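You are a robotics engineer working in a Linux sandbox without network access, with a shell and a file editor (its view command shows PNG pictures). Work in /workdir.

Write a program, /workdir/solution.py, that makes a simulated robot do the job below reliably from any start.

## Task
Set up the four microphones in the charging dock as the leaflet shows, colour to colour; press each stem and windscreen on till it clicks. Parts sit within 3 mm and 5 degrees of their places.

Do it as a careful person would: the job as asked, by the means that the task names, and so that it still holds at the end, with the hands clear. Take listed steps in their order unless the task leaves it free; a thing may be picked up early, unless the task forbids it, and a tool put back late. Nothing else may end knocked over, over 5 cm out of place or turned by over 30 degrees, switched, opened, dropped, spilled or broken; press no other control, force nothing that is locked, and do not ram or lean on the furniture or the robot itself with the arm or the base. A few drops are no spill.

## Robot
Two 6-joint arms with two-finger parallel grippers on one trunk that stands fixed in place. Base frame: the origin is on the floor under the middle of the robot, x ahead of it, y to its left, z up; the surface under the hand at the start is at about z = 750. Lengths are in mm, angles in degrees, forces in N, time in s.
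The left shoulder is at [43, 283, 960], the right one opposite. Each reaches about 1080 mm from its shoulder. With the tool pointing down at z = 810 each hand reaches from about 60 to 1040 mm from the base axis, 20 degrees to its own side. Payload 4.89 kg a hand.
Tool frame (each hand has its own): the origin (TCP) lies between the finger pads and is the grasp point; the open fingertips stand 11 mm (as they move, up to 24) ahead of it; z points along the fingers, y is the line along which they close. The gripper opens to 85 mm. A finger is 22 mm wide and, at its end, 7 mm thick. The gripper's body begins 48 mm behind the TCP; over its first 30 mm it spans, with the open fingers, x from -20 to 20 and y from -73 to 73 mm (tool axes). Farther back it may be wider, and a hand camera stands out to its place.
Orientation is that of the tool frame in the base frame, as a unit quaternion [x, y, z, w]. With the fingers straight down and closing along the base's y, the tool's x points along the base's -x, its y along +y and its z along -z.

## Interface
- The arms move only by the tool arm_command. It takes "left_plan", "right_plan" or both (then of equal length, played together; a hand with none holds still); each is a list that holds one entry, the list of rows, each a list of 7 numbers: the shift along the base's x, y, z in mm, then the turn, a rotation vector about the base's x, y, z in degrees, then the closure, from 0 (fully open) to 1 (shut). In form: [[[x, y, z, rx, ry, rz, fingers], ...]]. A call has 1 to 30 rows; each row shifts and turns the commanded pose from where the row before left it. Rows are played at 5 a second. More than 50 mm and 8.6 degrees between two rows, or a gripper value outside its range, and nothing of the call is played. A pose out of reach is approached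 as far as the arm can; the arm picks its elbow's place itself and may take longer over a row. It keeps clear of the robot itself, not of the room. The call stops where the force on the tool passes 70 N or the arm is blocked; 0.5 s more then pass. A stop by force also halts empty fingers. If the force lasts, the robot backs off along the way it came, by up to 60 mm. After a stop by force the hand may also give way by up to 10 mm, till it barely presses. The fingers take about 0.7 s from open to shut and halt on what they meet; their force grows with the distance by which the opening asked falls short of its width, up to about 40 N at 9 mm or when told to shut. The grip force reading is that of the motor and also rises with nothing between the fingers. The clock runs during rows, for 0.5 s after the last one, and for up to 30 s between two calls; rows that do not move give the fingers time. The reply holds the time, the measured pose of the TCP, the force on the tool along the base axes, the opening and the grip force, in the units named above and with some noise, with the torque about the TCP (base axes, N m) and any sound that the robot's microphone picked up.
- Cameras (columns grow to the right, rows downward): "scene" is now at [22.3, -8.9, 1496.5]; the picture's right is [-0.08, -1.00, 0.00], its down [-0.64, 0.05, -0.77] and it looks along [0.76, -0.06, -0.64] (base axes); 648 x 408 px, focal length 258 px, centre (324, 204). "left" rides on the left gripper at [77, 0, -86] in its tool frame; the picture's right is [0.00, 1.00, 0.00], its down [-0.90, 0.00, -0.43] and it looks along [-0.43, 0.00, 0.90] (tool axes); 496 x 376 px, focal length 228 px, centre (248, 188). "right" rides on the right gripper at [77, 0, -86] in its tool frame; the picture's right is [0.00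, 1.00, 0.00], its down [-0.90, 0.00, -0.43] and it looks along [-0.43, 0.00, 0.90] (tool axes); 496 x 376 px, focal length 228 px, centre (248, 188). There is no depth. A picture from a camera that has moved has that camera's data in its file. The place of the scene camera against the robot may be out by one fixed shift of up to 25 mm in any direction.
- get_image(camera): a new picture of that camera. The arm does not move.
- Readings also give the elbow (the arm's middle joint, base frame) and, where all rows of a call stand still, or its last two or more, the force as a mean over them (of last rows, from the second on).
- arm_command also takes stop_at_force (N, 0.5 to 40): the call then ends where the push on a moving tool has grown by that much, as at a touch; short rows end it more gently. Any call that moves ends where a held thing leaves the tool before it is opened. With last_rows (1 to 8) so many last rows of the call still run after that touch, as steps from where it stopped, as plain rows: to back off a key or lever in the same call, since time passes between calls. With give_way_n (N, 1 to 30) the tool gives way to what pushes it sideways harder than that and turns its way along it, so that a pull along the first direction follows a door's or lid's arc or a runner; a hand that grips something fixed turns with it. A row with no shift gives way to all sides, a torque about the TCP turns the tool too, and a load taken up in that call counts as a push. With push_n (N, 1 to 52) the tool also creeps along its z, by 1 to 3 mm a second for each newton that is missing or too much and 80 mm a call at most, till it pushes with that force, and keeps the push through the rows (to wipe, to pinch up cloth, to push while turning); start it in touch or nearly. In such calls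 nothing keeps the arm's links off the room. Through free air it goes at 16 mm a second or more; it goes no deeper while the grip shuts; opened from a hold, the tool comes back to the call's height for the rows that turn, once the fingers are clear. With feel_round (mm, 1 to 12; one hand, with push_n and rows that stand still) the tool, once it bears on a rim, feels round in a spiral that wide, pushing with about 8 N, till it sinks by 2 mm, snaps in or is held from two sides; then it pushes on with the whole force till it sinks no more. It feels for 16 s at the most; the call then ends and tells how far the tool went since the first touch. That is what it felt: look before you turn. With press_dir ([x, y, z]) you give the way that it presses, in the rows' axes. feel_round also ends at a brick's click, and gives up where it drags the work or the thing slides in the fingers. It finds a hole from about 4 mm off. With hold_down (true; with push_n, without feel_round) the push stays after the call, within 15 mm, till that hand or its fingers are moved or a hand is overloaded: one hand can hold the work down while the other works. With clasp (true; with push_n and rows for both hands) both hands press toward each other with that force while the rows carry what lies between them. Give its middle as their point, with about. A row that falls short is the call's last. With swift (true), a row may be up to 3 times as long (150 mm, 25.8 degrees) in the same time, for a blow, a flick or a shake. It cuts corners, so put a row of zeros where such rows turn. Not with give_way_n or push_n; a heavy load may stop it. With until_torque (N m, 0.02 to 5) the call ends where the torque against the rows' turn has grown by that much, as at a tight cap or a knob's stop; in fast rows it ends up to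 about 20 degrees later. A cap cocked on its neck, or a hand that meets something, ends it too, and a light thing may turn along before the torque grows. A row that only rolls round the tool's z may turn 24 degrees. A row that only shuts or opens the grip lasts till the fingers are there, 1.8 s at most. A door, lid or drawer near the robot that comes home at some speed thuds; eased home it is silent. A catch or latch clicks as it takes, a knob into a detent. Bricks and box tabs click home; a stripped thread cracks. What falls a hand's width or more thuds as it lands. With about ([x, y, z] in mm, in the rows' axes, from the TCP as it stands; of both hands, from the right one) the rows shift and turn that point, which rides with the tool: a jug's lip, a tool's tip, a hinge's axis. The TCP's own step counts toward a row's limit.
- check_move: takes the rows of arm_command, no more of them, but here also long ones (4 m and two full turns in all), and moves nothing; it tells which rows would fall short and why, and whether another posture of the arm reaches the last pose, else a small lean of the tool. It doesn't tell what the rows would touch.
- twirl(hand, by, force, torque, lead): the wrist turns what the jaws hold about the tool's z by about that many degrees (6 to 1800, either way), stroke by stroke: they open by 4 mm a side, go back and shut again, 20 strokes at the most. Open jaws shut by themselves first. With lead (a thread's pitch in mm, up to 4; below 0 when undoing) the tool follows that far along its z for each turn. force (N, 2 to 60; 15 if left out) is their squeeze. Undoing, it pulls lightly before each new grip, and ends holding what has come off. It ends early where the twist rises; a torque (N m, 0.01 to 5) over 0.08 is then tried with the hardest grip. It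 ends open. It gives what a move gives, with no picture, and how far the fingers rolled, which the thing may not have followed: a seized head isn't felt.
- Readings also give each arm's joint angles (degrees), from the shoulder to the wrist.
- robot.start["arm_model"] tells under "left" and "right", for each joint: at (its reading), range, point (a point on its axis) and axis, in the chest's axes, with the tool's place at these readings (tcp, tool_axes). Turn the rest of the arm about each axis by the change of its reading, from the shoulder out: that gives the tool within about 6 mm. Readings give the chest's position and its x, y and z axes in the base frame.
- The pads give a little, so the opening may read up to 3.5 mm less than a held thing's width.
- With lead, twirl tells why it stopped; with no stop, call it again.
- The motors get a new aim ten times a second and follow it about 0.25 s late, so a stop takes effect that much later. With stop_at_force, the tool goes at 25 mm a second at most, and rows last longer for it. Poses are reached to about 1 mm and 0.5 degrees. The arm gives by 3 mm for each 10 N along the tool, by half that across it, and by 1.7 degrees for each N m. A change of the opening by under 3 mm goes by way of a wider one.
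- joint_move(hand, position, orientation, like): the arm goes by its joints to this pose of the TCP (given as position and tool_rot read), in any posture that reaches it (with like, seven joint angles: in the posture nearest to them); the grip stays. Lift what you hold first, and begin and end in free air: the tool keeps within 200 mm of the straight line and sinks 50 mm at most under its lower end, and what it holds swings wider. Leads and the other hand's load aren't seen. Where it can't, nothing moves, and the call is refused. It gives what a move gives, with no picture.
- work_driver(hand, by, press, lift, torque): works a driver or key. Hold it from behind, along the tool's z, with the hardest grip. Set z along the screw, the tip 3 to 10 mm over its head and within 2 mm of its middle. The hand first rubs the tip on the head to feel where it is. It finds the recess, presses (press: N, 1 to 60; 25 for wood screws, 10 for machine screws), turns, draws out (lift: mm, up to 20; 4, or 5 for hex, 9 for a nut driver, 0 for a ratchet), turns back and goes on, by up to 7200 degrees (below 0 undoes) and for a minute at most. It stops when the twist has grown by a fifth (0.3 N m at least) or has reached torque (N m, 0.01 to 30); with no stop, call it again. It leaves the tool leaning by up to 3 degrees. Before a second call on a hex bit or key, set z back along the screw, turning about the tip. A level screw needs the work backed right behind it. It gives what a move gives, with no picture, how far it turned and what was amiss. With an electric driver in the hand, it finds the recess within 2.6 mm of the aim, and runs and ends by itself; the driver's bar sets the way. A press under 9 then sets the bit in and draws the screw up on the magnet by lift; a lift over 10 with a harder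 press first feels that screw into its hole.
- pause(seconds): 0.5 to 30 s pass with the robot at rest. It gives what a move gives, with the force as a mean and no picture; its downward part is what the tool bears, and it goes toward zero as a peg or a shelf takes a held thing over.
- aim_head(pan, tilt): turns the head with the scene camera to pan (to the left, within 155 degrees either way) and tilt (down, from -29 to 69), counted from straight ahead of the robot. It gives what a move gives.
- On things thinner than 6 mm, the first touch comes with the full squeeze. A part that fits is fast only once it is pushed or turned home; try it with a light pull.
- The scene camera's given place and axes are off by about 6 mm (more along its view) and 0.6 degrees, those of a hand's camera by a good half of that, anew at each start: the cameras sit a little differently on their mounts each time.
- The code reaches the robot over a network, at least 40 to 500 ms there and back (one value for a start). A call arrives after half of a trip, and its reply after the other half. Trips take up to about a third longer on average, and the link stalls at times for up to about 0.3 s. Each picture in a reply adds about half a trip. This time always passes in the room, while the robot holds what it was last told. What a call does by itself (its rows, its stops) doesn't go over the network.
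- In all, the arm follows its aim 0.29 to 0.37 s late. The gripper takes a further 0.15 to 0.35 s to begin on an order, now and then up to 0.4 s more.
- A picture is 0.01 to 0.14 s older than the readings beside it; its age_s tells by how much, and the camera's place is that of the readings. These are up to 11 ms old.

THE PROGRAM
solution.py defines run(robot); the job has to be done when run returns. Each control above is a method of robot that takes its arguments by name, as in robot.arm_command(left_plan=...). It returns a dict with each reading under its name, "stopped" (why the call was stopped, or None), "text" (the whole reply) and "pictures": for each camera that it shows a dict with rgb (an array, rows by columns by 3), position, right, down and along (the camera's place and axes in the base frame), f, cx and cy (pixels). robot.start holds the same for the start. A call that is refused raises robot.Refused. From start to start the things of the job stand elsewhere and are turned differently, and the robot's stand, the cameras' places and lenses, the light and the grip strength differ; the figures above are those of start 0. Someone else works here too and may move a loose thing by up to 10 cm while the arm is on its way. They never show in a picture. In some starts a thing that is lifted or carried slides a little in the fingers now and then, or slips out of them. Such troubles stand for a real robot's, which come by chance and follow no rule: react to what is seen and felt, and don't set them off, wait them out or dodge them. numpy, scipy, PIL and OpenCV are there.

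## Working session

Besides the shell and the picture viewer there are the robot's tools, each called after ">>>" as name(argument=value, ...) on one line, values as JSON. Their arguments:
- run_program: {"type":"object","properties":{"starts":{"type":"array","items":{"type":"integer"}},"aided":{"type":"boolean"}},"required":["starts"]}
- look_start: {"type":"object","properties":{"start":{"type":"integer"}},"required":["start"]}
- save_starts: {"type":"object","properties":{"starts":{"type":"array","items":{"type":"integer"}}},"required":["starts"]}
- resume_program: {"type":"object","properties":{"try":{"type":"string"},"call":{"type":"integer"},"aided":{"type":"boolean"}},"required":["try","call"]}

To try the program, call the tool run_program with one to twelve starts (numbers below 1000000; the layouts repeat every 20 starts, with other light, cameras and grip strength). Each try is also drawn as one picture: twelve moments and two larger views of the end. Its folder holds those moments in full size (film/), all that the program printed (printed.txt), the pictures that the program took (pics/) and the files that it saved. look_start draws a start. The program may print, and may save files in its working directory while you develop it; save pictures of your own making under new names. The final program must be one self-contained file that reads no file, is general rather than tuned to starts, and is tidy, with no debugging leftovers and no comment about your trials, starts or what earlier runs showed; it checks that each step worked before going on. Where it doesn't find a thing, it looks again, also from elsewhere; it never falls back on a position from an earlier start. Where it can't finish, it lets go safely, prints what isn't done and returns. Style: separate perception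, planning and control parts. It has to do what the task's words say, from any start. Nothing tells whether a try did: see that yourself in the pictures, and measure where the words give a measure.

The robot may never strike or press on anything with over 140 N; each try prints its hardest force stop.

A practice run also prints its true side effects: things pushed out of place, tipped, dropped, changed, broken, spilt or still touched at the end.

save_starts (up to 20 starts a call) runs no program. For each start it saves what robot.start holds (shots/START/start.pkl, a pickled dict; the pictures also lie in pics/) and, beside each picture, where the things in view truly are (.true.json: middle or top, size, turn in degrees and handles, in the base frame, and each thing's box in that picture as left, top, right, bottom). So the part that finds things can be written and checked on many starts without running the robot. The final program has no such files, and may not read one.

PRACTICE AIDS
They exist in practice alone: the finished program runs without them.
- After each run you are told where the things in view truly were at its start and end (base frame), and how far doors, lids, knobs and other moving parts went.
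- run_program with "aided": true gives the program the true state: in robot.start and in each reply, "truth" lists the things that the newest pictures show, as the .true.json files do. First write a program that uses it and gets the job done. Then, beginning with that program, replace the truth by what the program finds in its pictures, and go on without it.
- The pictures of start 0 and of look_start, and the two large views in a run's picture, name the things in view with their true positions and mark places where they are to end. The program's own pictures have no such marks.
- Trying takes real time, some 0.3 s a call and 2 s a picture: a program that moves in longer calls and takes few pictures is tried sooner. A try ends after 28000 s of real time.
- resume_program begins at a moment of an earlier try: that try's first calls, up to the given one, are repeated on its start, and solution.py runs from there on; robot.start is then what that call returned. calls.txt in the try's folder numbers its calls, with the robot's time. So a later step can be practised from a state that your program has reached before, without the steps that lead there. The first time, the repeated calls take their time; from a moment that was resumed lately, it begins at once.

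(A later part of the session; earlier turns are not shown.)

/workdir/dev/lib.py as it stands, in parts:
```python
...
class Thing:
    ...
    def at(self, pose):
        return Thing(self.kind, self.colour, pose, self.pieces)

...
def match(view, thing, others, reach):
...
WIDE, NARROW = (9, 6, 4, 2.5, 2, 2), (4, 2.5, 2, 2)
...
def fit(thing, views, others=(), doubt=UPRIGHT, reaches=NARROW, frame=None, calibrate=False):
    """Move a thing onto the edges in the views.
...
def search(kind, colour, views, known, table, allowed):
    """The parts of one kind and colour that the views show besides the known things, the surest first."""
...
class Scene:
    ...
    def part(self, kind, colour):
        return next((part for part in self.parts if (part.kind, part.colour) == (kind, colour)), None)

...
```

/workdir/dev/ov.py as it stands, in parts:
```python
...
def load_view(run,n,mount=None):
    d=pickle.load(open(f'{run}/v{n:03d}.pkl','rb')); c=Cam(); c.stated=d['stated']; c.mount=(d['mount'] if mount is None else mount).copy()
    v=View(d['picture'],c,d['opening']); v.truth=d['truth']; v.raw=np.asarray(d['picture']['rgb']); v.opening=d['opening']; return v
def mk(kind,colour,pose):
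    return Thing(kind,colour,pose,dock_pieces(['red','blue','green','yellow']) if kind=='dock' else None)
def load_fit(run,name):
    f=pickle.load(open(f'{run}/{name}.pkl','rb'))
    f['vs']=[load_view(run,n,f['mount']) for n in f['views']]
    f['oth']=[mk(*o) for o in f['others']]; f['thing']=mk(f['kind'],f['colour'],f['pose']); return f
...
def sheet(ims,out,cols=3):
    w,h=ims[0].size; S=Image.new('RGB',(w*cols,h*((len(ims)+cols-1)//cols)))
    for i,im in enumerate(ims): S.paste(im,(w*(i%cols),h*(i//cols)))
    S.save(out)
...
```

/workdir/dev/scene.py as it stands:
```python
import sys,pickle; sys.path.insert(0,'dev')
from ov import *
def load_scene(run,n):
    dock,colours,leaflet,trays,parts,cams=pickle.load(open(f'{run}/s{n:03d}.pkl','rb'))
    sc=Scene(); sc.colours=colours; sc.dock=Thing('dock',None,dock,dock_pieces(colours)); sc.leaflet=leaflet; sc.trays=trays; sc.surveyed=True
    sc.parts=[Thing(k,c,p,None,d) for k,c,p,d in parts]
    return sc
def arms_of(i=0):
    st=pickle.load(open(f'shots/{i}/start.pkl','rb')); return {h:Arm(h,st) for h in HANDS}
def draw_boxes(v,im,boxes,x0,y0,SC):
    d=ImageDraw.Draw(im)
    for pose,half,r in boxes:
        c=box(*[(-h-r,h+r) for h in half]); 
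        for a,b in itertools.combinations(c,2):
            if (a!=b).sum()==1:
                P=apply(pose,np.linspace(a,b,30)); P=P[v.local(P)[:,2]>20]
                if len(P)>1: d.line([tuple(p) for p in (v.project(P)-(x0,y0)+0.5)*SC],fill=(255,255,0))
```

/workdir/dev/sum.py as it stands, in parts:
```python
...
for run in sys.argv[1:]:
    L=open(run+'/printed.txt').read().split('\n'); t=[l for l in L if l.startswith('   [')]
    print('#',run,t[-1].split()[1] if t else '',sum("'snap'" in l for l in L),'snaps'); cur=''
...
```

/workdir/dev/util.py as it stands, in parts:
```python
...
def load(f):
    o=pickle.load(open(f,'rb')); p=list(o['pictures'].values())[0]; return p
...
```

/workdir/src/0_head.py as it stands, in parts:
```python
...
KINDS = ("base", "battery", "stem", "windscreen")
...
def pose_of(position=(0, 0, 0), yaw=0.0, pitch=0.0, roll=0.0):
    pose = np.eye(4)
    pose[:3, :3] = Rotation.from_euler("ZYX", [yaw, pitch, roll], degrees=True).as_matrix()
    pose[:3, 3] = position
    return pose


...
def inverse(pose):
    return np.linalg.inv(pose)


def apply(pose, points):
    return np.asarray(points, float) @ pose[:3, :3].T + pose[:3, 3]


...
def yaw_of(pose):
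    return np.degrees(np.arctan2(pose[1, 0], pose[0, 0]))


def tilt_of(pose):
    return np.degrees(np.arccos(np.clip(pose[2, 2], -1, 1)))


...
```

```bash
cd /workdir && cat > dev/cut.py <<'E'
"""cut.py run first last : the log between two calls, shortened"""
import sys,re
run,a,b=sys.argv[1],int(sys.argv[2]),int(sys.argv[3]); n=0
for l in open(run+'/printed.txt'):
    m=re.match(r'\s+\[(\d+)\]',l)
    if m: n=int(m.group(1))
    if a<=n<=b and not l.startswith('---'):
        l=re.sub(r"\{'stop_at_force': (\d+)\}",r'f\1',l); l=re.sub(r'STOP stopped in (row \d+) \(\w+ hand\)',r'STOP \1',l); l=re.sub(r'\.0\b','',l); l=re.sub(r'\[ +','[',l); l=re.sub(r' +',' ',l); l=l.replace(', ',' ')
        l=re.sub(r' t\d+(\.\d)? ',' ',l,1) if m else l
        print(l.rstrip()[:int(sys.argv[4]) if len(sys.argv)>4 else 220])
E
python3 dev/cut.py runs/010_start5 218 250; python3 dev/cut.py runs/010_start8 104 133
```

```text
 [218] l 4r d[0.6 -0.3 -20. ] at [935.5 108.9 973.4] F [-0.1 -0.3 0.3] w 29.7 0
 [219] l 7r d[0. 0. -21.9] f8 at [935.6 108.9 950.6] F [-0.4 -0.7 0.2] w 29.7 0.1
 [220] l 3r d[0. 0. 0.] at [935.6 108.9 950.6] F [0.6 0.1 -0.3] w 11.5 37
 [221] l 7r d[0. 0. 52.] at [936.2 108.9 1002.7] F [0.2 0.4 -0.1] w 11.5 36.7
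 [222] l 12r d[-137.1 -156.8 -14.5] at [798.8 -48.9 988.8] F [0.6 -0.9 -0.8] w 11.5 36.9
 fit blue stem v[223] s0.59 n168 at [801.4 -48.9 811. ] yaw -150.2 tilt 0.4 moved [-1.2 -0.4 -0.1] truth [802 -49 887] yaw -81 tilt 1 err [-0. 0.4 12.5] pred [0.6 0.2 12.6]
 fit blue stem v[223] s0.82 n175 at [796.5 -49.1 808.5] yaw -150.1 tilt 2.3 moved [-6. -0.6 -2.6] truth [802 -49 887] yaw -81 tilt 1 err [-2. 0.4 10. ] pred [0.6 0.2 12.6]
 [224] l 4r d[-1.1 0. 2. ] at [798.6 -48.8 990.3] F [0.8 -0.5 -0.5] w 11.5 36.9
 fit blue stem v[225] s0.79 n191 at [802.6 -49.7 810.1] yaw -150.2 tilt 0.8 moved [-0.7 -0.5 0. ] truth [806 -49 888] yaw -81 tilt 2 err [-3.1 0.4 10.6] pred [-2.8 0.4 10.5]
 fit blue stem v[225] s0.80 n172 at [804.6 -49.3 810.4] yaw -150 tilt 3.4 moved [1.4 -0.1 0.3] truth [806 -49 888] yaw -81 tilt 2 err [-6.5 0.4 10.7] pred [-2.8 0.4 10.5]
 fit blue base v[225] s0.97 n269 at [806.5 -48.5 762.6] yaw -0.4 tilt 0.2 moved [0.1 -0.3 0.1] truth [806 -49 779] yaw -90 tilt 0 err [0.4 0.5 0.6] pred [0.3 0.8 0.6]
 [226] l 3r d[-0.5 -1.1 -10.5] at [797.7 -49.5 986.1] F [0.1 -0.3 10.1] w 11.5 36.9
 [227] l 3r d[-0.7 -0.5 -5.2] at [796.8 -50 986.1] F [-0.3 -0.3 16.5] w 11.5 36.8
 [228] l 3r d[-0.8 -0.1 -5.2] at [796.3 -50.3 985.8] F [-0.1 -0.6 24.4] w 11.5 36.3
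 [229] l 3r d[-1.3 0.8 -5. ] at [795.2 -49.8 980] F [-1.6 -0.5 23.8] w 11.5 36.4
 [230] l 10r d[0. 0. -21.8] f6 at [795 -48.6 972.8] F [-0.8 -0.2 0.3] w 11.5 36.7 STOP row 6: touch
 [231] l 11r d[0. 0. -17.4] f13 at [794.6 -49 972.8] F [1 -0.4 0.4] w 11.5 37.2 STOP row 7: touch
 [232] l 4r d[0. 0. 17.9] at [794.2 -48.7 989.9] F [1 0.3 -0.7] w 11.5 36.7
 [233] l 3r d[3.9 -1.1 0.8] at [798.5 -49.9 991] F [0.4 -0.1 -0.6] w 11.5 36.5
 fit blue stem v[234] s0.62 n191 at [804.7 -47.4 811. ] yaw -150.3 tilt 0.6 moved [0.6 1. 0.1] truth [806 -49 902] yaw -81 tilt 2 err [-2. 1. -2.5] pred [-2.4 0.6 -2.6]
 fit blue stem v[234] s0.77 n192 at [802.9 -47.2 814.4] yaw -150.3 tilt 0.6 moved [-1.2 1.2 3.5] truth [806 -49 902] yaw -81 tilt 2 err [-2.6 1. 0.8] pred [-2.4 0.6 -2.6]
 [235] l 3r d[-1.1 0.3 -3.7] at [797.2 -49.7 986.9] F [0.2 -0.3 -0.2] w 11.5 37.2
 fit blue stem v[236] s0.83 n191 at [804.4 -48.8 810.3] yaw -150.3 tilt 0.5 moved [1. 0. -0.] truth [806 -49 898] yaw -81 tilt 3 err [-2.4 0.3 0.8] pred [-2.9 0.3 0.8]
 fit blue stem v[236] s0.85 n189 at [806.4 -48.8 811.3] yaw -150.2 tilt 1.8 moved [3. -0.1 0.9] truth [806 -49 898] yaw -81 tilt 3 err [-2.3 0.3 1.7] pred [-2.9 0.3 0.8]
 fit blue base v[236] s0.98 n279 at [806.6 -48.5 762.7] yaw -0.3 tilt 0.2 moved [0.2 0.1 0.1] truth [806 -49 779] yaw -90 tilt 0 err [0.6 0.5 0.7] pred [0.4 0.5 0.6]
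 [237] l 3r d[0.1 0.3 -10.6] at [797.4 -49.7 976.4] F [-0.4 0.6 -0.8] w 11.5 36.4
 [238] l 2r d[0.7 0.2 -0.1] at [798.5 -48.8 976.2] F [0.2 0.7 -0.7] w 11.5 37.3
 [239] l 2r d[-0.2 -0.6 0.1] at [798.6 -49.8 976.1] F [-0.4 0.1 -0.9] w 11.5 36.5
 [240] l 10r d[0. 0. -21.2] f6 at [798.6 -50 972.9] F [-0.3 0.1 0.8] w 11.5 37 STOP row 5: touch
 [241] l 13r d[0. 0. -20.8] f13 at [797.3 -49.9 972.8] F [-0.3 -0.4 1.2] w 11.5 36.7 STOP row 7: touch
 [242] l 4r d[0. 0. 14.5] at [797.4 -49.8 986.9] F [0.1 0.8 0] w 11.5 36.7
 [243] l 3r d[0.3 0.4 0.4] at [798.6 -50 987.5] F [0 0.4 -0.7] w 11.5 37.3
 fit blue stem v[244] s0.83 n191 at [805.3 -48.8 810.7] yaw -150.3 tilt 0.4 moved [-0.1 0.1 -0. ] truth [807 -50 899] yaw -81 tilt 3 err [-2.3 1.2 0.2] pred [-2.2 1.2 0.2]
 fit blue stem v[244] s0.84 n192 at [805.2 -48.8 810.8] yaw -150.2 tilt 0.4 moved [-0.3 0.1 0.1] truth [807 -50 899] yaw -81 tilt 3 err [-2.5 1.2 0.3] pred [-2.2 1.2 0.2]
 fit blue base v[244] s0.98 n280 at [806.7 -48.4 762.8] yaw -0.3 tilt 0.2 moved [0.1 0. 0.1] truth [806 -49 779] yaw -90 tilt 0 err [0.7 0.6 0.8] pred [0.6 0.5 0.7]
 [245] l 3r d[-1.1 0.5 -10.9] at [797.5 -48.6 976] F [0.6 0.3 -0.2] w 11.5 36.8
 [246] l 2r d[-0.4 -0.7 0.3] at [797.6 -49.8 975.8] F [0.1 0.2 -0.7] w 11.5 36.3
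 [247] l 2r d[-0.5 0.2 0.4] at [796.6 -49.6 976.5] F [0 -0.6 -0.2] w 11.5 37.3
 [248] l 10r d[0. 0. -21.6] f6 at [796.2 -48.9 972.7] F [0.4 -0.2 1.2] w 11.5 36.6 STOP row 5: touch
 [249] l 13r d[0. 0. -20.6] f13 at [796.5 -49.2 972.8] F [-0.9 -0.2 1.7] w 11.5 36.5 STOP row 7: touch
 [250] l 4r d[0. 0. 14.5] at [796.7 -49.6 986.3] F [0.1 0.6 -0.5] w 11.5 36.6
blue stem: it would not go in
== recover blue stem
== set_down left [939. 108. 773.]
 [104] r 6r d[0. 0. 42.] at [806.4 24.5 842.4] F [-0.4 -0.4 0.5] w 61.4 0
 fit red base v[105] s0.98 n506 at [806.1 26. 761.7] yaw -0.3 tilt 0.1 moved [0.6 0.6 0.4] truth [807 25 779] yaw -90 tilt 0 err [-0.9 1. -0.3] pred [-1.5 0.4 -0.7]
== install battery yellow right h34 w36 lean 0 short 0 m5.2
 [106] r 3r d[0. 0. 0.] at [806.4 24.6 842.3] F [0.5 -0.1 0.4] w 45.6 0.1
 [107] r 23r d[-130.4 170.4 21.9] at [675.9 194.9 864.1] F [0 0.1 0.8] w 45.6 0.1
 fit battery v[108] s0.80 n267 at [675.2 195.9 770.8] yaw 177.3 tilt 0 moved [-0.8 0.9 -0.2] truth [676 194 790] yaw -93 tilt 0 err [-0.8 1.9 0.8] pred [-0. 1. 1.]
 fit battery v[108] s0.93 n258 at [679.7 193.2 768.1] yaw 175.6 tilt 5.9 moved [3.8 -1.7 -2.9] truth [676 194 790] yaw -93 tilt 0 err [2.2 0.6 -2. ] pred [-0. 1. 1.]
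 [109] r 5r d[-0.2 1.2 -22.8] at [675.7 196.2 841.5] F [0.7 -0.2 0.2] w 45.6 0.1
 [110] r 7r d[0. 0. -22.5] f8 at [675.7 195.7 819] F [0.4 0.4 -0.5] w 45.6 0.1
 [111] r 3r d[0. 0. 0.] at [675.7 195.8 819.2] F [-0.4 -0.7 0.3] w 36.7 21.4
 [112] r 7r d[0. 0. 52.] at [675.5 196.7 870.5] F [0.2 0.2 0.1] w 36.7 21.4
 [113] r 21r d[159.8 -392.2 -9.6] at [835 -196.4 860.3] F [-1 0.6 -0.1] w 36.7 21.8
 fit battery v[114] s0.67 n309 at [834.4 -195.4 809.4] yaw 179.3 tilt 1.2 moved [-0.5 -0.1 0. ] truth [833 -196 832] yaw -90 tilt 6 err [1.8 0.5 -2.6] pred [2. 0.8 -2.6]
 fit battery v[114] s0.76 n321 at [831.4 -193. 810.2] yaw -179.3 tilt 6.3 moved [-3.6 2.2 0.8] truth [833 -196 832] yaw -90 tilt 6 err [0.1 1.7 -1.9] pred [2. 0.8 -2.6]
 fit yellow base v[114] s0.97 n434 at [805. -194.4 762.2] yaw -0.5 tilt 0.3 moved [0.1 -0.1 0.3] truth [806 -195 779] yaw -90 tilt 0 err [-0.9 0.6 0.2] pred [-0.9 0.7 -0.1]
 [115] r 3r d[-0.1 1. -10.3] at [835.6 -195.3 850.6] F [0.3 -0.9 -0.8] w 36.7 21.5
 [116] r 14r d[0. 0. -33.8] f6 at [835.4 -195.2 845.1] F [-0.1 -0.1 0.6] w 36.7 21.5 STOP row 5: touch
 [117] r 18r d[0. 0. -31.1] f13 at [836.3 -194.2 843.9] F [0 1.3 -0.1] w 35.9 21.2 STOP row 7: touch
 [118] r 4r d[0. 0. 17.3] at [835.5 -194.5 860.4] F [0.3 -0.1 -0.8] w 35.9 20.4
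 [119] r 3r d[-0.6 -0.5 0.8] at [834.5 -195.5 861.5] F [0.2 0 -0.3] w 35.9 21.2
 fit battery v[120] s0.74 n307 at [834.5 -194.6 810.4] yaw 179.6 tilt 1.3 moved [-0.2 0.4 0.1] truth [833 -195 833] yaw -91 tilt 5 err [2. 0.4 -2.6] pred [1.8 0.1 -2.8]
 fit battery v[120] s0.81 n313 at [831.3 -193.8 811. ] yaw -179.8 tilt 5.9 moved [-3.5 1.2 0.7] truth [833 -195 833] yaw -91 tilt 5 err [0.3 0.7 -2.1] pred [1.8 0.1 -2.8]
 fit yellow base v[120] s0.98 n435 at [805.1 -194.5 762.4] yaw -0.5 tilt 0.3 moved [0.1 -0.1 0.2] truth [806 -195 779] yaw -90 tilt 0 err [-0.8 0.5 0.4] pred [-0.9 0.6 0.2]
 [121] r 3r d[-0.2 -0. -11.1] at [833.8 -195.4 850.7] F [0.5 0 -1.3] w 35.9 21.1
 [122] r 2r d[0.5 0.1 -0.4] at [835.1 -195.8 850.4] F [0 -0.1 -0.4] w 35.9 21.2
 [123] r 2r d[-0.6 0.4 -0.1] at [834.1 -195.6 850.7] F [-1.2 -0.3 -0.7] w 35.9 20.8
 [124] r 14r d[0. 0. -33.9] f6 at [834.2 -194.4 844] F [-0.1 0.4 0.2] w 35.9 20.7 STOP row 4: touch
 [125] r 17r d[0. 0. -30.] f13 at [834.4 -194.6 843.7] F [-0.4 -0.5 0.5] w 35.9 20.3 STOP row 6: touch
 [126] r 4r d[0. 0. 17.5] at [834.4 -194.8 861.3] F [0.4 0.2 0.1] w 35.9 20.6
 [127] r 3r d[-0.1 -0.4 -0.1] at [834.4 -194.8 861.1] F [0.5 -0.6 -1.5] w 35.9 20.7
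 fit battery v[128] s0.69 n308 at [834.7 -194.1 810.3] yaw 179.8 tilt 1.7 moved [-0.7 0. 0. ] truth [833 -195 833] yaw -91 tilt 5 err [2.3 0.8 -2.7] pred [2.5 0.9 -2.7]
 fit battery v[128] s0.82 n315 at [831.5 -193.4 811.1] yaw -179.9 tilt 6 moved [-3.8 0.7 0.8] truth [833 -195 833] yaw -91 tilt 5 err [0.6 1.1 -2. ] pred [2.5 0.9 -2.7]
 [129] r 5r d[-1.2 -0.2 -0.8] at [832.7 -195.3 860.3] F [-0.1 0.9 -0.3] w 35.9 20.5
 fit battery v[130] s0.84 n315 at [834.6 -195. 810.1] yaw 179.5 tilt 0.3 moved [-0. -0. 0.] truth [834 -196 832] yaw -91 tilt 1 err [0.8 1. -1.9] pred [0.7 1. -1.9]
 fit battery v[130] s0.85 n311 at [834.8 -194.9 809.8] yaw 179.9 tilt 0.5 moved [0.2 0. -0.3] truth [834 -196 832] yaw -91 tilt 1 err [1. 1. -2.2] pred [0.7 1. -1.9]
 fit yellow base v[130] s0.95 n462 at [805. -194.5 762.5] yaw -0.5 tilt 0.3 moved [-0.1 -0. 0.1] truth [806 -195 779] yaw -90 tilt 0 err [-0.9 0.5 0.5] pred [-0.8 0.5 0.4]
 [131] r 3r d[0.4 0.2 -10.8] at [832.8 -195.3 849.6] F [0 0.5 0] w 35.9 20.5
 [132] r 14r d[0. 0. -33.4] f6 at [833.6 -195 820.6] F [1 0.3 1.1] w 35.9 20.4 STOP row 13: touch
 [133] r 3r d[0. 0. 0.] at [833.6 -195 820.6] F [0.8 0.2 0.4] w 47.3 0/workdir/dev/cut.py:9: DeprecationWarning: 'count' is passed as positional argument
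  l=re.sub(r' t\d+(\.\d)? ',' ',l,1) if m else l
/workdir/dev/cut.py:9: DeprecationWarning: 'count' is passed as positional argument
  l=re.sub(r' t\d+(\.\d)? ',' ',l,1) if m else l
```

```bash
cd /workdir && sed -i 's/l,1) if m/l,count=1) if m/' dev/cut.py && ls runs/010_start8 | grep -E '^f1(08|14)' ; P=1 W=45 SC=4 C=4 G=2.2 python3 dev/ov.py runs/010_start8 /tmp/a.png f108_battery_None f108_battery_None_w f114_battery_None f114_battery_None_w;  P=1 W=60 SC=3 C=4 G=1.8 python3 dev/ov.py runs/010_start5 /tmp/b.png f223_stem_blue f223_stem_blue_w f244_stem_blue f225_stem_blue; python3 -c "
from PIL import Image
a,b=Image.open('/tmp/a.png'),Image.open('/tmp/b.png'); s=Image.new('RGB',(a.width,a.height+b.height)); s.paste(a,(0,0)); s.paste(b,(0,a.height)); s.save('/tmp/c.png')"
```

```text
f108_battery_None.pkl
f108_battery_None_w.pkl
f114_base_yellow.pkl
f114_battery_None.pkl
f114_battery_None_w.pkl
```

View /tmp/c.png

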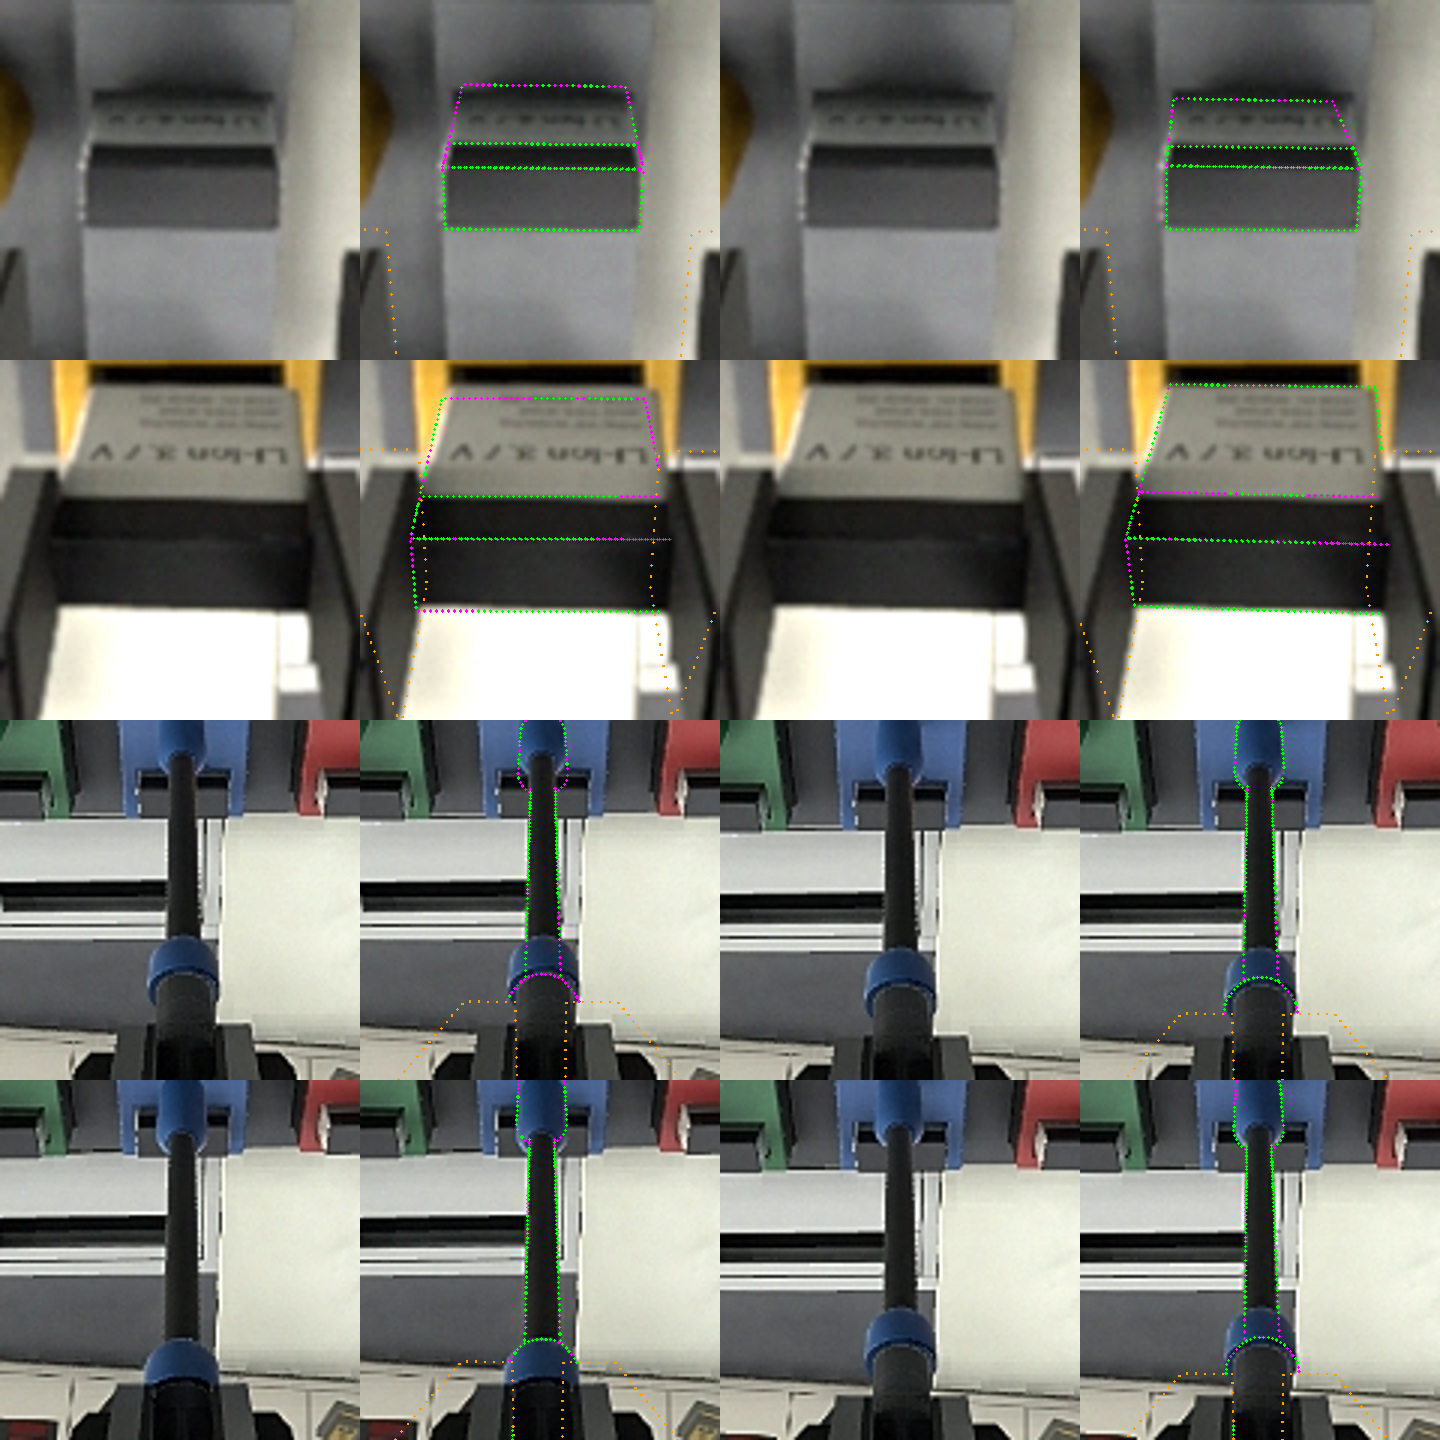

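```bash
cd /workdir && grep -n -E 'held up|no clear way|not get down' runs/010_start11/printed.txt runs/010_start9/printed.txt | cut -c1-100; for p in 'held up' 'no clear way'; do grep -m1 -B9 -A12 "$p" runs/010_start11/printed.txt | sed -E 's/\.0\b//g; s/, / /g; s/ +/ /g' | cut -c1-200; echo; done; python3 dev/cut.py runs/010_start9 58 66
```

```text
runs/010_start11/printed.txt:335:red stem: the left hand was held up (it fell short)
runs/010_start11/printed.txt:427:blue windscreen: there is no clear way for the left hand
runs/010_start11/printed.txt:465:blue windscreen: there is no clear way for the left hand
runs/010_start9/printed.txt:92:yellow base: the fingers did not get down to it
runs/010_start9/printed.txt:120:yellow base: the fingers did not get down to it
 fit red stem v[260] s0.58 n162 at [795.8 29.1 820.9] yaw -30.1 tilt 1.6 moved [-6.7 4.5 9.6] truth [802 28 884] yaw -99 tilt 2 err [-7.2 -1.1 25.3] pred [ 0.5 -2.9 15.8]
 [261] t553.7 l 3r d[ 0.8 -1.3 -1. ] at [804.5 24 991.4] F [-0.3 -0.1 3.9] w 11.1 31.7 
 fit red stem v[262] s0.43 n124 at [804.6 27.6 811.4] yaw -30.3 tilt 1 moved [-0.2 3.1 -0.1] truth [803 27 884] yaw -99 tilt 3 err [ 1.3 -0.9 15.9] pred [ 1.5 -2.4 16. ]
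 fit red stem v[262] s0.62 n128 at [796.6 28.5 816.9] yaw -30.3 tilt 1.5 moved [-8.3 4. 5.4] truth [803 27 884] yaw -99 tilt 3 err [-5.7 -0.7 21.4] pred [ 1.5 -2.4 16. ]
 [263] t555.5 l 3r d[ 5.6 0.9 -6.6] at [810 24.9 991] F [0 -1.4 16.5] w 10.8 31.9 
 fit red stem v[264] s0.46 n131 at [803.6 27.5 816.7] yaw -30.4 tilt 0.8 moved [-0.5 3.8 0.2] truth [806 27 884] yaw -99 tilt 4 err [-2.3 -0.7 21.2] pred [-2.2 -2.7 21. ]
 fit red stem v[264] s0.50 n171 at [797.8 28.6 821.7] yaw -30.4 tilt 1.3 moved [-6.3 4.9 5.2] truth [806 27 884] yaw -99 tilt 4 err [-8.9 -0.3 26.1] pred [-2.2 -2.7 21. ]
 fit red base v[264] s0.80 n249 at [804.8 23.7 762.3] yaw -0.4 tilt 0.2 moved [-1.4 -0.7 0.1] truth [805 24 779] yaw -91 tilt 0 err [-0.1 -0.3 0.3] pred [1.3 0.5 0.2]
 [265] t557.2 l 3r d[ -1.7 -0.8 -17.4] at [810.1 22.3 990.3] F [1.4 -3.7 42.8] w 10.8 31.5 
red stem: the left hand was held up (it fell short)
== recover red stem
== set_down left [774. 109. 773.]
 [266] t559.5 l 7r d[-29.7 87.8 8.8] at [778 111.8 973.2] F [0.4 -0.1 0.2] w 11.5 31.6 
 [267] t560.7 l 16r d[ 0. 0. -69.4] {'stop_at_force': 5} at [777.9 111.9 970.5] F [0.7 0 0.4] w 11.5 32.4 STOP stopped in row 3 (left hand): touch 
 [268] t562.5 l 3r d[0. 0. 0.] at [779 111.7 970.4] F [-0.3 -0.1 0.1] w 22.3 0 
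 [269] t564.5 l 6r d[ 0. 0. 42.] at [778.6 112.9 1012.8] F [-0.6 -0.6 -1] w 22.3 0.2 
== sweep [769. 113. 885.]
 [270] t568.4 l 15r d[-20.9 52.2 -20.9] at [757.5 164.7 992] F [-0.2 -0.1 -0.3] w 22.3 0.1 
 [271] t570.6 l 3r d[0. 0. 0.] at [757.5 164.6 991.9] F [0.2 0.3 0.5] w 85 0 
 [273] t574 l 11r d[ -2. -42.1 6.4] at [755.3 122.3 997.2] F [0.3 -0.4 -0.6] w 85 0.1 
 [275] t577.3 l 11r d[-122.7 -31.3 -47.7] at [631.9 91.6 950.8] F [-1.2 0.4 -0.6] w 85 0 
 [277] t581 l 13r d[116.3 -28.8 40.8] at [748.5 62.3 991.1] F [0.3 0 0.3] w 85 0.1 

 fit blue windscreen v[335] s0.97 n105 at [855.9 145.7 772.3] yaw -36.1 tilt 2 moved [0.4 1.7 1.2] truth [856 145 790] yaw -94 tilt 0 err [ 0.1 -0. 2.3] pred [-0.5 -1. 1.1]
 [336] t704.8 l 4r d[ -0.2 2.1 -20.8] at [855 146.9 824.3] F [0.5 -0.9 0.9] w 40 0.1 
 [337] t706 l 2r d[ 0.8 -1. 0.3] at [855.7 145.8 824.2] F [-0.3 0.3 1.4] w 40 0 
 [338] t708.2 l 7r d[ 0. 0. -21.5] {'stop_at_force': 8} at [855.8 146.1 802.9] F [0.5 0.3 -0.1] w 40 0.1 
 [339] t710.2 l 3r d[0. 0. 0.] at [855.8 146.1 802.9] F [0.3 0 0.2] w 27.7 31.6 
 [340] t712.5 l 7r d[ 0. 0. 52.] at [855.9 146.1 855.3] F [0.3 -0.2 -0.1] w 27.7 31.9 
 [341] t716.4 l 15r d[ -55.1 -194.2 149.6] at [800.5 -48.6 1004.1] F [-0.4 -0.6 0.8] w 27.7 31.8 
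 fit blue windscreen v[342] s0.74 n98 at [801.8 -48.6 971.6] yaw 29.9 tilt 0.7 moved [-0.8 0.5 -0.5] truth [802 -49 992] yaw -28 tilt 1 err [-0.1 0.5 -0.4] pred [0.6 0. 0.2]
 fit blue windscreen v[342] s0.85 n94 at [800.1 -48.3 975.1] yaw 30 tilt 5.6 moved [-2.5 0.9 2.9] truth [802 -49 992] yaw -28 tilt 1 err [-3.7 1.5 3. ] pred [0.6 0. 0.2]
blue windscreen: there is no clear way for the left hand
== recover blue windscreen
== set_down left [856. 145. 771.]
 [343] t720.6 l 15r d[ 55.2 189.3 -152. ] at [855.7 140.9 852.4] F [0.4 0.3 0.6] w 27.7 32 
 fit blue windscreen v[344] s0.85 n94 at [855.9 144.3 823.8] yaw -36.4 tilt 0.6 moved [0. 0. 0.] truth [856 141 840] yaw -94 tilt 6 err [-0.2 3.1 3.8] pred [-0.2 3.1 3.7]
 fit blue windscreen v[344] s0.84 n93 at [855.9 144.2 823.4] yaw -36.6 tilt 1.3 moved [ 0. -0. -0.3] truth [856 141 840] yaw -94 tilt 6 err [-0.1 2.8 3.4] pred [-0.2 3.1 3.7]
 [345] t722.5 l 4r d[ 0.3 0.6 -24.5] at [856 141.7 827.7] F [0.8 0.3 -0.7] w 27.7 31.5 
 [346] t723.8 l 2r d[ 0.2 -0.8 0. ] at [856.7 140.5 827.8] F [-0.1 0.2 0.3] w 27.7 31.6 
 [347] t726 l 14r d[ 0. 0. -33.] {'stop_at_force': 5} at [856.7 140.9 813.1] F [-0.9 0.9 0.9] w 27.7 31.7 STOP stopped in row 8 (left hand): touch 
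 [348] t728 l 3r d[0. 0. 0.] at [856.3 140.8 813.2] F [0.4 -0.6 -0.6] w 38.6 0.1 
 [349] t730 l 6r d[ 0. 0. 42.] at [855.8 140.4 855.9] F [-0.3 -0.2 0.6] w 38.6 0.1 
== sweep [857. 145. 805.]
 [350] t732.5 l 8r d[-11. 56.8 136. ] at [845.1 197.5 991.1] F [-0.6 -0.2 -0.2] w 38.6 0.1 

 [58] r 13r d[122. 24.9 42.4] at [776.8 -206.5 994.6] F [1.2 -0.6 0.4] w 85.2 0.1
 fit red windscreen v[53 55 57 59] s0.00 n9 at [927.9 154.9 771.6] yaw 146.4 tilt 0 moved [-0.8 0.8 0. ] truth [929 154 790] yaw -88 tilt 0 err [-1.1 0.9 1.6] pred [-0.4 0.1 1.6]
 fit blue windscreen v[53 55 57 59] s0.66 n29 at [849.5 152.8 771.6] yaw -162.3 tilt 0 moved [-1.2 1.6 0. ] truth [851 151 790] yaw -88 tilt 0 err [-1.5 1.8 1.6] pred [-0.3 0.2 1.6]
 fit green windscreen v[53 55 57 59] s0.41 n46 at [771.3 148.2 771.6] yaw -127.1 tilt 0 moved [-1.5 -0.2 -0. ] truth [773 148 790] yaw -88 tilt 0 err [-1.7 0.2 1.6] pred [-0.3 0.4 1.6]
 fit yellow windscreen v[53 55 57 59] s0.53 n17 at [693.5 145. 771.4] yaw 18.4 tilt 0 moved [-1.5 -0.4 -0. ] truth [695 145 790] yaw -88 tilt 0 err [-1.5 -0. 1.4] pred [-0. 0.4 1.4]
 fit battery v[53 55 57 59] s0.00 n0 at [692.9 191.4 771.7] yaw 1.8 tilt 0 moved [0. 0. 0.] truth [693 191 790] yaw -88 tilt 0 err [-0.1 0.4 1.7] pred [-0.1 0.4 1.7]
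 fit battery v[53 55 57 59] s0.00 n0 at [771.8 194.6 771.4] yaw 2.5 tilt 0 moved [0. 0. 0.] truth [771 194 790] yaw -88 tilt 0 err [0.8 0.6 1.4] pred [0.8 0.6 1.4]
 fit yellow base v[53 55 57 59] s0.10 n1024 at [801.9 -192.1 768.9] yaw 0.8 tilt 0.1 moved [-4.3 2.4 5.5] truth [793 -283 787] yaw -17 tilt 0 err [8.9 90.9 -1.1] pred [13.2 88.6 -6.6]
 search base yellow v[53 55 57 59] 2.2s: ['[793.1 -282.9 770.6] y73 t0 truth [793 -283 787] yaw -17 tilt 0 err [0.1 0.1 0.6]']
== install yellow base yellow right h25 w50 lean 0 short 0 m4.9
 [60] r 3r d[0. 0. 0.] at [776.8 -206.5 994.7] F [-0.4 0.2 0.1] w 62.4 0.1
 [61] r 23r d[16.3 -76.5 -145.4] at [792.6 -283.5 850.5] F [0.8 0.6 0.3] w 62.4 0
 fit yellow base v[62] s1.00 n522 at [793.3 -283.6 770.4] yaw 72.6 tilt 0.1 moved [0.2 -0.6 -0.2] truth [793 -283 787] yaw -17 tilt 0 err [0.3 -0.5 0.4] pred [0.1 0.1 0.6]
 [63] r 4r d[1.3 -0.6 -21.4] at [793.7 -283.8 828.8] F [-0.6 -0.5 0.6] w 62.4 0
 [64] r 7r d[0. 0. -21.7] f8 at [793.4 -283.8 816] F [-0.8 0.7 0.9] w 62.4 0 STOP row 6: touch
yellow base: the fingers did not get down to it
== recover yellow base
 [65] r 6r d[0. 0. 42.] at [793.6 -283.7 858.1] F [1 0.5 -0.6] w 62.4 0.2
== sweep [793. -284. 787.]
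 [66] r 8r d[-17.7 -52.2 137.4] at [776.6 -336.8 995.2] F [0.2 0.1 -0.3] w 62.4 0.2
```

```bash
cd /workdir && python3 dev/cut.py runs/010_start11 252 260 | grep -v '^ fit.*v\[[0-9]* ' ; python3 dev/cut.py runs/010_start11 277 297 | grep -v '^ fit.*v\[[0-9]* ' | grep -v '^ \[.* w 85'; cat > /tmp/a.py <<'E'
import sys; sys.path.insert(0,'dev')
from scene import *
ims=[]
for run,n,s in (('runs/010_start9',62,59),('runs/010_start9',57,59)):
    sc=load_scene(run,s); v=load_view(run,n)
    im=Image.fromarray(np.clip(v.raw*1.3,0,255).astype(np.uint8)).resize((496*2,376*2),Image.BICUBIC); 
    draw_boxes(v,im,[b for b in sc.trays if b[0][1,3]<0],0,0,2); ims.append(im.crop((150,100,850,600)))
sheet(ims,'/tmp/a.png',2)
E
python3 /tmp/a.py
```

```text
 [252] l 3r d[0. 0. 0.] at [799.5 -47.7 1002.9] F [-0.3 0 -0.5] w 30.5 0
 [253] l 8r d[-25. 157.3 -8.9] at [774.1 109.1 994.1] F [-0.1 0.8 -0.2] w 30.5 0
 fit red stem v[254] s0.88 n117 at [774.5 109.4 773. ] yaw -25.9 tilt 0.2 moved [-0.1 -0.1 -0. ] truth [775 110 861] yaw -94 tilt 0 err [-0.7 -0.3 0.5] pred [-0.5 -0.4 0.5]
 fit red stem v[254] s0.86 n117 at [774.8 109.2 773.2] yaw -24.3 tilt 0.4 moved [0.2 -0.3 0.2] truth [775 110 861] yaw -94 tilt 0 err [-0.7 -0.3 0.7] pred [-0.5 -0.4 0.5]
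 [255] l 3r d[-0.2 0.8 -19.7] at [774.4 110.2 974.5] F [-0.4 0.1 0] w 30.5 0.1
 [256] l 7r d[0. 0. -22.5] f8 at [774.3 110.2 952.5] F [-0.5 0.6 -0.9] w 30.5 0.1
 [257] l 3r d[0. 0. 0.] at [774.3 110.2 952.6] F [-0.5 0.3 0.1] w 11.4 32.2
 [258] l 7r d[0. 0. 52.] at [774.6 109.7 1004.2] F [0.3 0.8 0] w 11.1 31.7
 [259] l 7r d[29.1 -84.4 -14.5] at [802.7 25.8 991.4] F [-1.3 0.3 3] w 11.1 31.7
 fit red stem v[260] s0.56 n118 at [801.9 28.3 811.3] yaw -29.8 tilt 0.7 moved [-0.5 3.6 -0. ] truth [802 28 884] yaw -99 tilt 2 err [0.3 -0.7 15.8] pred [0.5 -2.9 15.8]
 fit red stem v[260] s0.58 n162 at [795.8 29.1 820.9] yaw -30.1 tilt 1.6 moved [-6.7 4.5 9.6] truth [802 28 884] yaw -99 tilt 2 err [-7.2 -1.1 25.3] pred [0.5 -2.9 15.8]
 search stem red v[272 274 276 278] 1.4s: ['[776.8 108.4 797.2] y74 t93 truth [690 126 791] yaw -101 tilt 94 err [0.1 -0.6 1.3]']
== install red stem red right h165 w11.2 lean -50 short 0 m1
 [280] r 3r d[0. 0. 0.] at [478.9 -480.1 1090] F [1.3 0 0.1] w 30.4 0
 [281] r 28r d[127.3 624. -250. ] at [606 144.4 840.9] F [-0.2 0 0.3] w 30.4 0.1
 fit red stem v[282] s0.84 n268 at [776.6 109.6 797.1] yaw 74.3 tilt 93.2 moved [-0.3 1.1 -0.2] truth [690 126 791] yaw -101 tilt 94 err [-0.2 0.2 1.1] pred [0.1 -0.6 1.3]
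 fit red stem v[282] s0.86 n265 at [777. 109.4 795.4] yaw 76 tilt 92.1 moved [0.2 1. -1.9] truth [690 126 791] yaw -101 tilt 94 err [0.2 0.2 1.2] pred [0.1 -0.6 1.3]
 [283] r 4r d[1. 0.6 -20.6] at [607.2 144.2 819.8] F [-0.2 -0.3 0.5] w 30.4 0.1
 [284] r 2r d[-1.1 0.2 0. ] at [606.1 144.4 820.1] F [0.3 0.7 0.6] w 30.4 0.1
 [285] r 7r d[0. 0. -22.3] f8 at [606.3 144.7 796.9] F [0.4 -0.3 -0.6] w 30.4 0.1
 [286] r 3r d[0. 0. 0.] at [606.2 144.5 796.8] F [0.2 0.3 1.2] w 11.7 31.6
 [287] r 7r d[0. 0. 52.] at [606.2 145.4 849] F [0.5 0.6 -0.5] w 11.7 32.1
 [288] r 30r d[176.4 -116.4 139.8] at [782.4 28.4 988] F [0.3 -0.3 0.1] w 11.7 31.9
 [289] r 3r d[9.5 -5.2 -4.9] at [791.7 23.7 983.8] F [-0.7 -0.3 0.7] w 11.7 31.5
 fit red stem v[290] s0.86 n289 at [800.3 23.7 810.3] yaw -45.5 tilt 0.4 moved [-0.7 -0.4 -0.2] truth [803 24 897] yaw 77 tilt 0 err [-2.1 -0.1 1.8] pred [-1.8 0.2 2. ]
 fit red stem v[290] s0.96 n284 at [802.5 23.7 808.3] yaw -45.4 tilt 1.5 moved [1.5 -0.5 -2.2] truth [803 24 897] yaw 77 tilt 0 err [-2.8 -0.1 -0.2] pred [-1.8 0.2 2. ]
 fit red base v[290] s0.90 n107 at [803.7 23.8 762.3] yaw -0.3 tilt 0.2 moved [-1.1 0.1 0. ] truth [805 25 779] yaw -90 tilt 0 err [-1.3 -1.2 0.3] pred [-0.1 -1.3 0.3]
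 [291] r 2r d[2.9 0.2 -8.8] at [795.2 23 974.7] F [-0.5 0.4 -1.5] w 11.7 31.9
 [292] r 2r d[-0.8 0.4 0.5] at [794.5 23.8 975.1] F [0.6 0.7 -0.2] w 11.7 31.5
 [293] r 10r d[0. 0. -21.1] f6 at [794 23.7 957.2] F [-0.1 -0.2 0.4] w 11.7 32.1 STOP row 10: touch ('HEARD' 'snap')
 [294] r 3r d[0. 0. 0.] at [794 23.6 957.2] F [0.6 -0.3 0.5] w 22.7 0.1
 [295] r 6r d[0. 0. 42.] at [794.1 23.7 998.9] F [0.4 0.9 0.3] w 22.7 0.1
 fit red stem v[296] s0.89 n235 at [798.4 24.2 782.3] yaw -45.4 tilt 0.3 moved [-2.1 0.3 0. ] truth [802 25 871] yaw 78 tilt 0 err [-3.5 -0.4 -0.2] pred [-1.3 -0.9 -0.2]
== install yellow windscreen yellow right h19 w28 lean 0 short 0 m5.7
 [297] r 3r d[0. 0. 0.] at [794.1 23.7 999] F [0.5 -0.6 0.2] w 39.9 0.1
```

View /tmp/a.png

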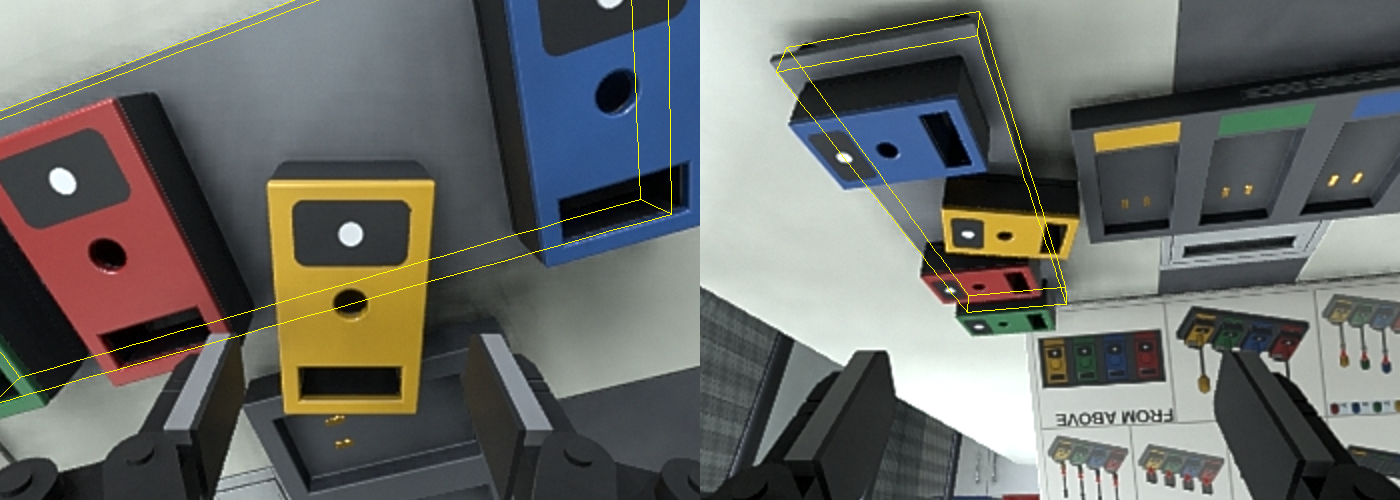

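```bash
cd /workdir && cat > dev/slides.py <<'E'
"""first in-hand look of each carry: how far the part is from where it was gripped"""
import sys,re,numpy as np
n=0
for run in sys.argv[1:]:
    armed=False
    for l in open(run+'/printed.txt'):
        if l.startswith(('== install','== relay')): cur=l.strip(); armed=False; lifted=False
        if re.search(r'd\[ *0\. +0\. +\d\d\.\d*\]',l) and float(re.search(r' w (\S+) (\S+)',l).group(2))>10 and not lifted: armed=lifted=True
        if 'left the tool' in l: print(run[5:],cur[11:60],'SLIP',l.strip()[:60]); armed=False; n+=1
        if armed and l.startswith('   fit') and 'truth' in l:
            armed=False; n+=1; e=np.array(l.split('pred')[1].strip(' []\n').split(),float); tilt=float(re.search(r'truth.*tilt (\S+)',l).group(1))
            if np.abs(e).max()>2.9 or tilt>1: print(run[5:],cur[11:60],e,'tilt',tilt,l.split()[2:4])
print(n,'carries')
E
python3 dev/slides.py runs/009* runs/010*
```

```text
009_start2 battery red left h34 w14 lean 0 short 0.0 m4.2 [-0.6  1.3  1.8] tilt 2.0 ['v[229]', 's0.28']
009_start2 red windscreen red left h19 w28 lean 0 short 0.0  [-1.2  0.1  1.2] tilt 2.0 ['windscreen', 'v[386]']
010_start11 green base green right h25 w50 lean 0 short 0.0 m SLIP [67] t169.5 r 18r d[-121.9  196.1  -36. ]  at [888.3, -217.1
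010_start11 battery green left h34 w36 lean -15 short 2.2 m3. [ 2.   0.3 -1.4] tilt 4.0 ['v[154]', 's0.68']
010_start11 battery red left h34 w36 lean -5 short 0.4 m4.1 [ 1.8  0.3 -1. ] tilt 3.0 ['v[190]', 's0.76']
010_start11 red stem red left h165 w11.2 lean 0 short 0.0 m6. [ 0.5 -2.9 15.8] tilt 2.0 ['stem', 'v[260]']
010_start11 blue windscreen blue left h19 w28 lean -5 short 0 [0.2 0.8 1.2] tilt 3.0 ['windscreen', 'v[370]']
010_start11 blue windscreen blue left h19 w28 lean -5 short 0 [-0.9 -0.7  1.6] tilt 3.0 ['windscreen', 'v[400]']
010_start12 battery yellow right h34 w36 lean -10 short 1.3 m [ 2.   0.9 -5.7] tilt 4.0 ['v[122]', 's0.82']
010_start12 red windscreen red left h19 w28 lean -5 short 0.0 [-1.1 -0.6  1.6] tilt 2.0 ['windscreen', 'v[328]']
010_start5 blue stem blue left h165 w11.2 lean -15 short 0.0 [ 0.6  0.2 12.6] tilt 1.0 ['stem', 'v[223]']
010_start8 battery yellow right h34 w36 lean 0 short 0.0 m5. [ 2.   0.8 -2.6] tilt 6.0 ['v[114]', 's0.67']
010_start8 battery green right h34 w36 lean -10 short 0.0 m4 [ 1.6  1.  -2.2] tilt 5.0 ['v[145]', 's0.70']
010_start8 battery blue left h34 w36 lean -5 short 0.4 m4.6 [ 1.  -0.3 -0.2] tilt 4.0 ['v[169]', 's0.62']
010_start8 green stem green right h165 w11.2 lean 0 short 0. SLIP [226] t492.4 r 7r d[ 0.  0. 52.]  at [670.1, 108.8, 1004.1] 
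010_start9 yellow base yellow right h25 w50 lean 0 short 0.0 SLIP [49] t132.2 r 18r d[ 24.2 128.8 -35.4]  at [793.3, -259.1, 1
010_start9 yellow base yellow right h25 w50 lean 0 short 0.0 [0.5 0.2 4.2] tilt 1.0 ['base', 'v[158]']
010_start9 battery yellow right h34 w36 lean 0 short 0.0 m5. [-0.  -0.3  6.6] tilt 1.0 ['v[176]', 's0.21']
135 carries
```

```bash
cd /workdir && cat > dev/t_held.py <<'E'
import sys,time; sys.path.insert(0,'dev')
from ov import *
from collections import defaultdict
HELD=(0.6,1,1.5,0.5,1.0,0.3)
def pads_of(view): return pose_of(apply(view.tool,(0,0,12)),yaw_of(view.tool@pose_of(yaw=90))-90)
def cands(part,view,others):
    pads=pads_of(view); step=2 if part.kind=='stem' else 4; out=[]
    for drop,swing in itertools.product(range(-4,25,4),(-2,-1,0,1,2)):
        guess=pads@pose_of((0,0,-drop),pitch=swing*step)@inverse(pads)@part.pose
        r=fit(part.at(guess),[view],others,HELD,NARROW,pads); out.append((drop,swing*step,r.support,r.count,r.pose))
    return out
if __name__=='__main__':
  R=[]; k=int(sys.argv[1]); i=0
  for run in sorted(glob.glob('runs/009_*')+glob.glob('runs/010_*')):
    for f in sorted(glob.glob(run+'/f*.pkl')):
        name=os.path.basename(f)[:-4]
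        if name.endswith('_w') or 'dock' in name: continue
        d=pickle.load(open(f,'rb'))
        if d['kw'].get('frame') is None or len(d['views'])>1: continue
        i+=1
        if i%2!=k: continue
        d=load_fit(run,name); t=mk(d['kind'],d['colour'],d['start']); v=d['vs'][-1]
        T=[x for x in v.truth if d['kind'] in x['name']]; x=min(T,key=lambda x:np.linalg.norm(t.middle-x['centre']))
        t0=time.time(); R.append((run,name,d['kind'],d['start'],x,cands(t,v,d['oth']),time.time()-t0))
  pickle.dump(R,open(f'/tmp/held{k}.pkl','wb'))
E
export OMP_NUM_THREADS=1 OPENBLAS_NUM_THREADS=1; time (python3 dev/t_held.py 0 & python3 dev/t_held.py 1; wait)
cat > /tmp/a.py <<'E'
import sys; sys.path.insert(0,'dev')
from ov import *
R=pickle.load(open('/tmp/held0.pkl','rb'))+pickle.load(open('/tmp/held1.pkl','rb'))
print(len(R),np.mean([r[-1] for r in R]))
for base,pen,per in ((0.6,0,0),(0.6,5,1),(0.45,5,1),(0.6,8,1),(0.6,3,2)):
    E={k:[] for k in KINDS}; bad=[]
    for run,name,kind,start,x,C,_ in R:
        c=max(C,key=lambda c:c[3]*(c[2]-base)-pen*(c[0]!=0)-per*abs(c[1])); t=mk(kind,'red',c[4]); e=t.middle-x['centre']
        E[kind].append([*e,tilt_of(c[4])-x['tilt'],c[2]])
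        if np.linalg.norm(e)>3.2 or abs(tilt_of(c[4])-x['tilt'])>2.2: bad.append(f"{run[5:]} {name} d{c[0]} w{c[1]} s{c[2]:.2f} e{e.round(1)} t{tilt_of(c[4]):.1f}/{x['tilt']}")
    print(base,pen,per,len(bad))
    if (base,pen,per)==(0.6,5,1):
        for k in KINDS: v=np.array(E[k]); print('  ',k,len(v),np.sqrt((v[:,:4]**2).mean(0)).round(2),np.percentile(v[:,4],[0,10,50]).round(2))
        print('\n'.join(bad))
E
python3 /tmp/a.py
```

```text
155 0.4310278615643901
0.6 0 0 20
0.6 5 1 8
   base 33 [0.65 0.71 0.55 0.44] [0.88 0.93 0.96]
   battery 42 [0.72 0.79 1.25 0.91] [0.69 0.74 0.87]
   stem 42 [1.1  0.62 2.07 0.68] [0.71 0.8  0.89]
   windscreen 38 [1.01 0.81 1.32 1.59] [0.49 0.7  0.83]
010_start11 f264_stem_red d8 w0 s0.71 e[-3.9 -0.4 12.1] t1.3/4
010_start11 f342_windscreen_blue d0 w4 s0.88 e[ 0.4  0.4 -1.1] t4.0/1
010_start11 f370_windscreen_blue d0 w0 s0.69 e[ 0.1  0.3 -0.1] t0.6/3
009_start2 f231_battery_None d-4 w0 s0.72 e[ 0.1 -0.1  0.7] t0.2/3
009_start2 f370_windscreen_blue d0 w0 s0.91 e[ 0.1 -0.5  0.7] t0.4/3
010_start11 f344_windscreen_blue d0 w0 s0.86 e[-0.2  3.1  3.8] t0.6/6
010_start11 f419_windscreen_red d0 w4 s0.83 e[ 0.7  0.7 -0.2] t4.5/1
010_start12 f330_windscreen_red d0 w0 s0.90 e[-2.7 -0.4  3.9] t0.2/4
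0.45 5 1 7
0.6 8 1 8
0.6 3 2 6
real	0m37.322s
user	1m12.988s
sys	0m0.345s
```

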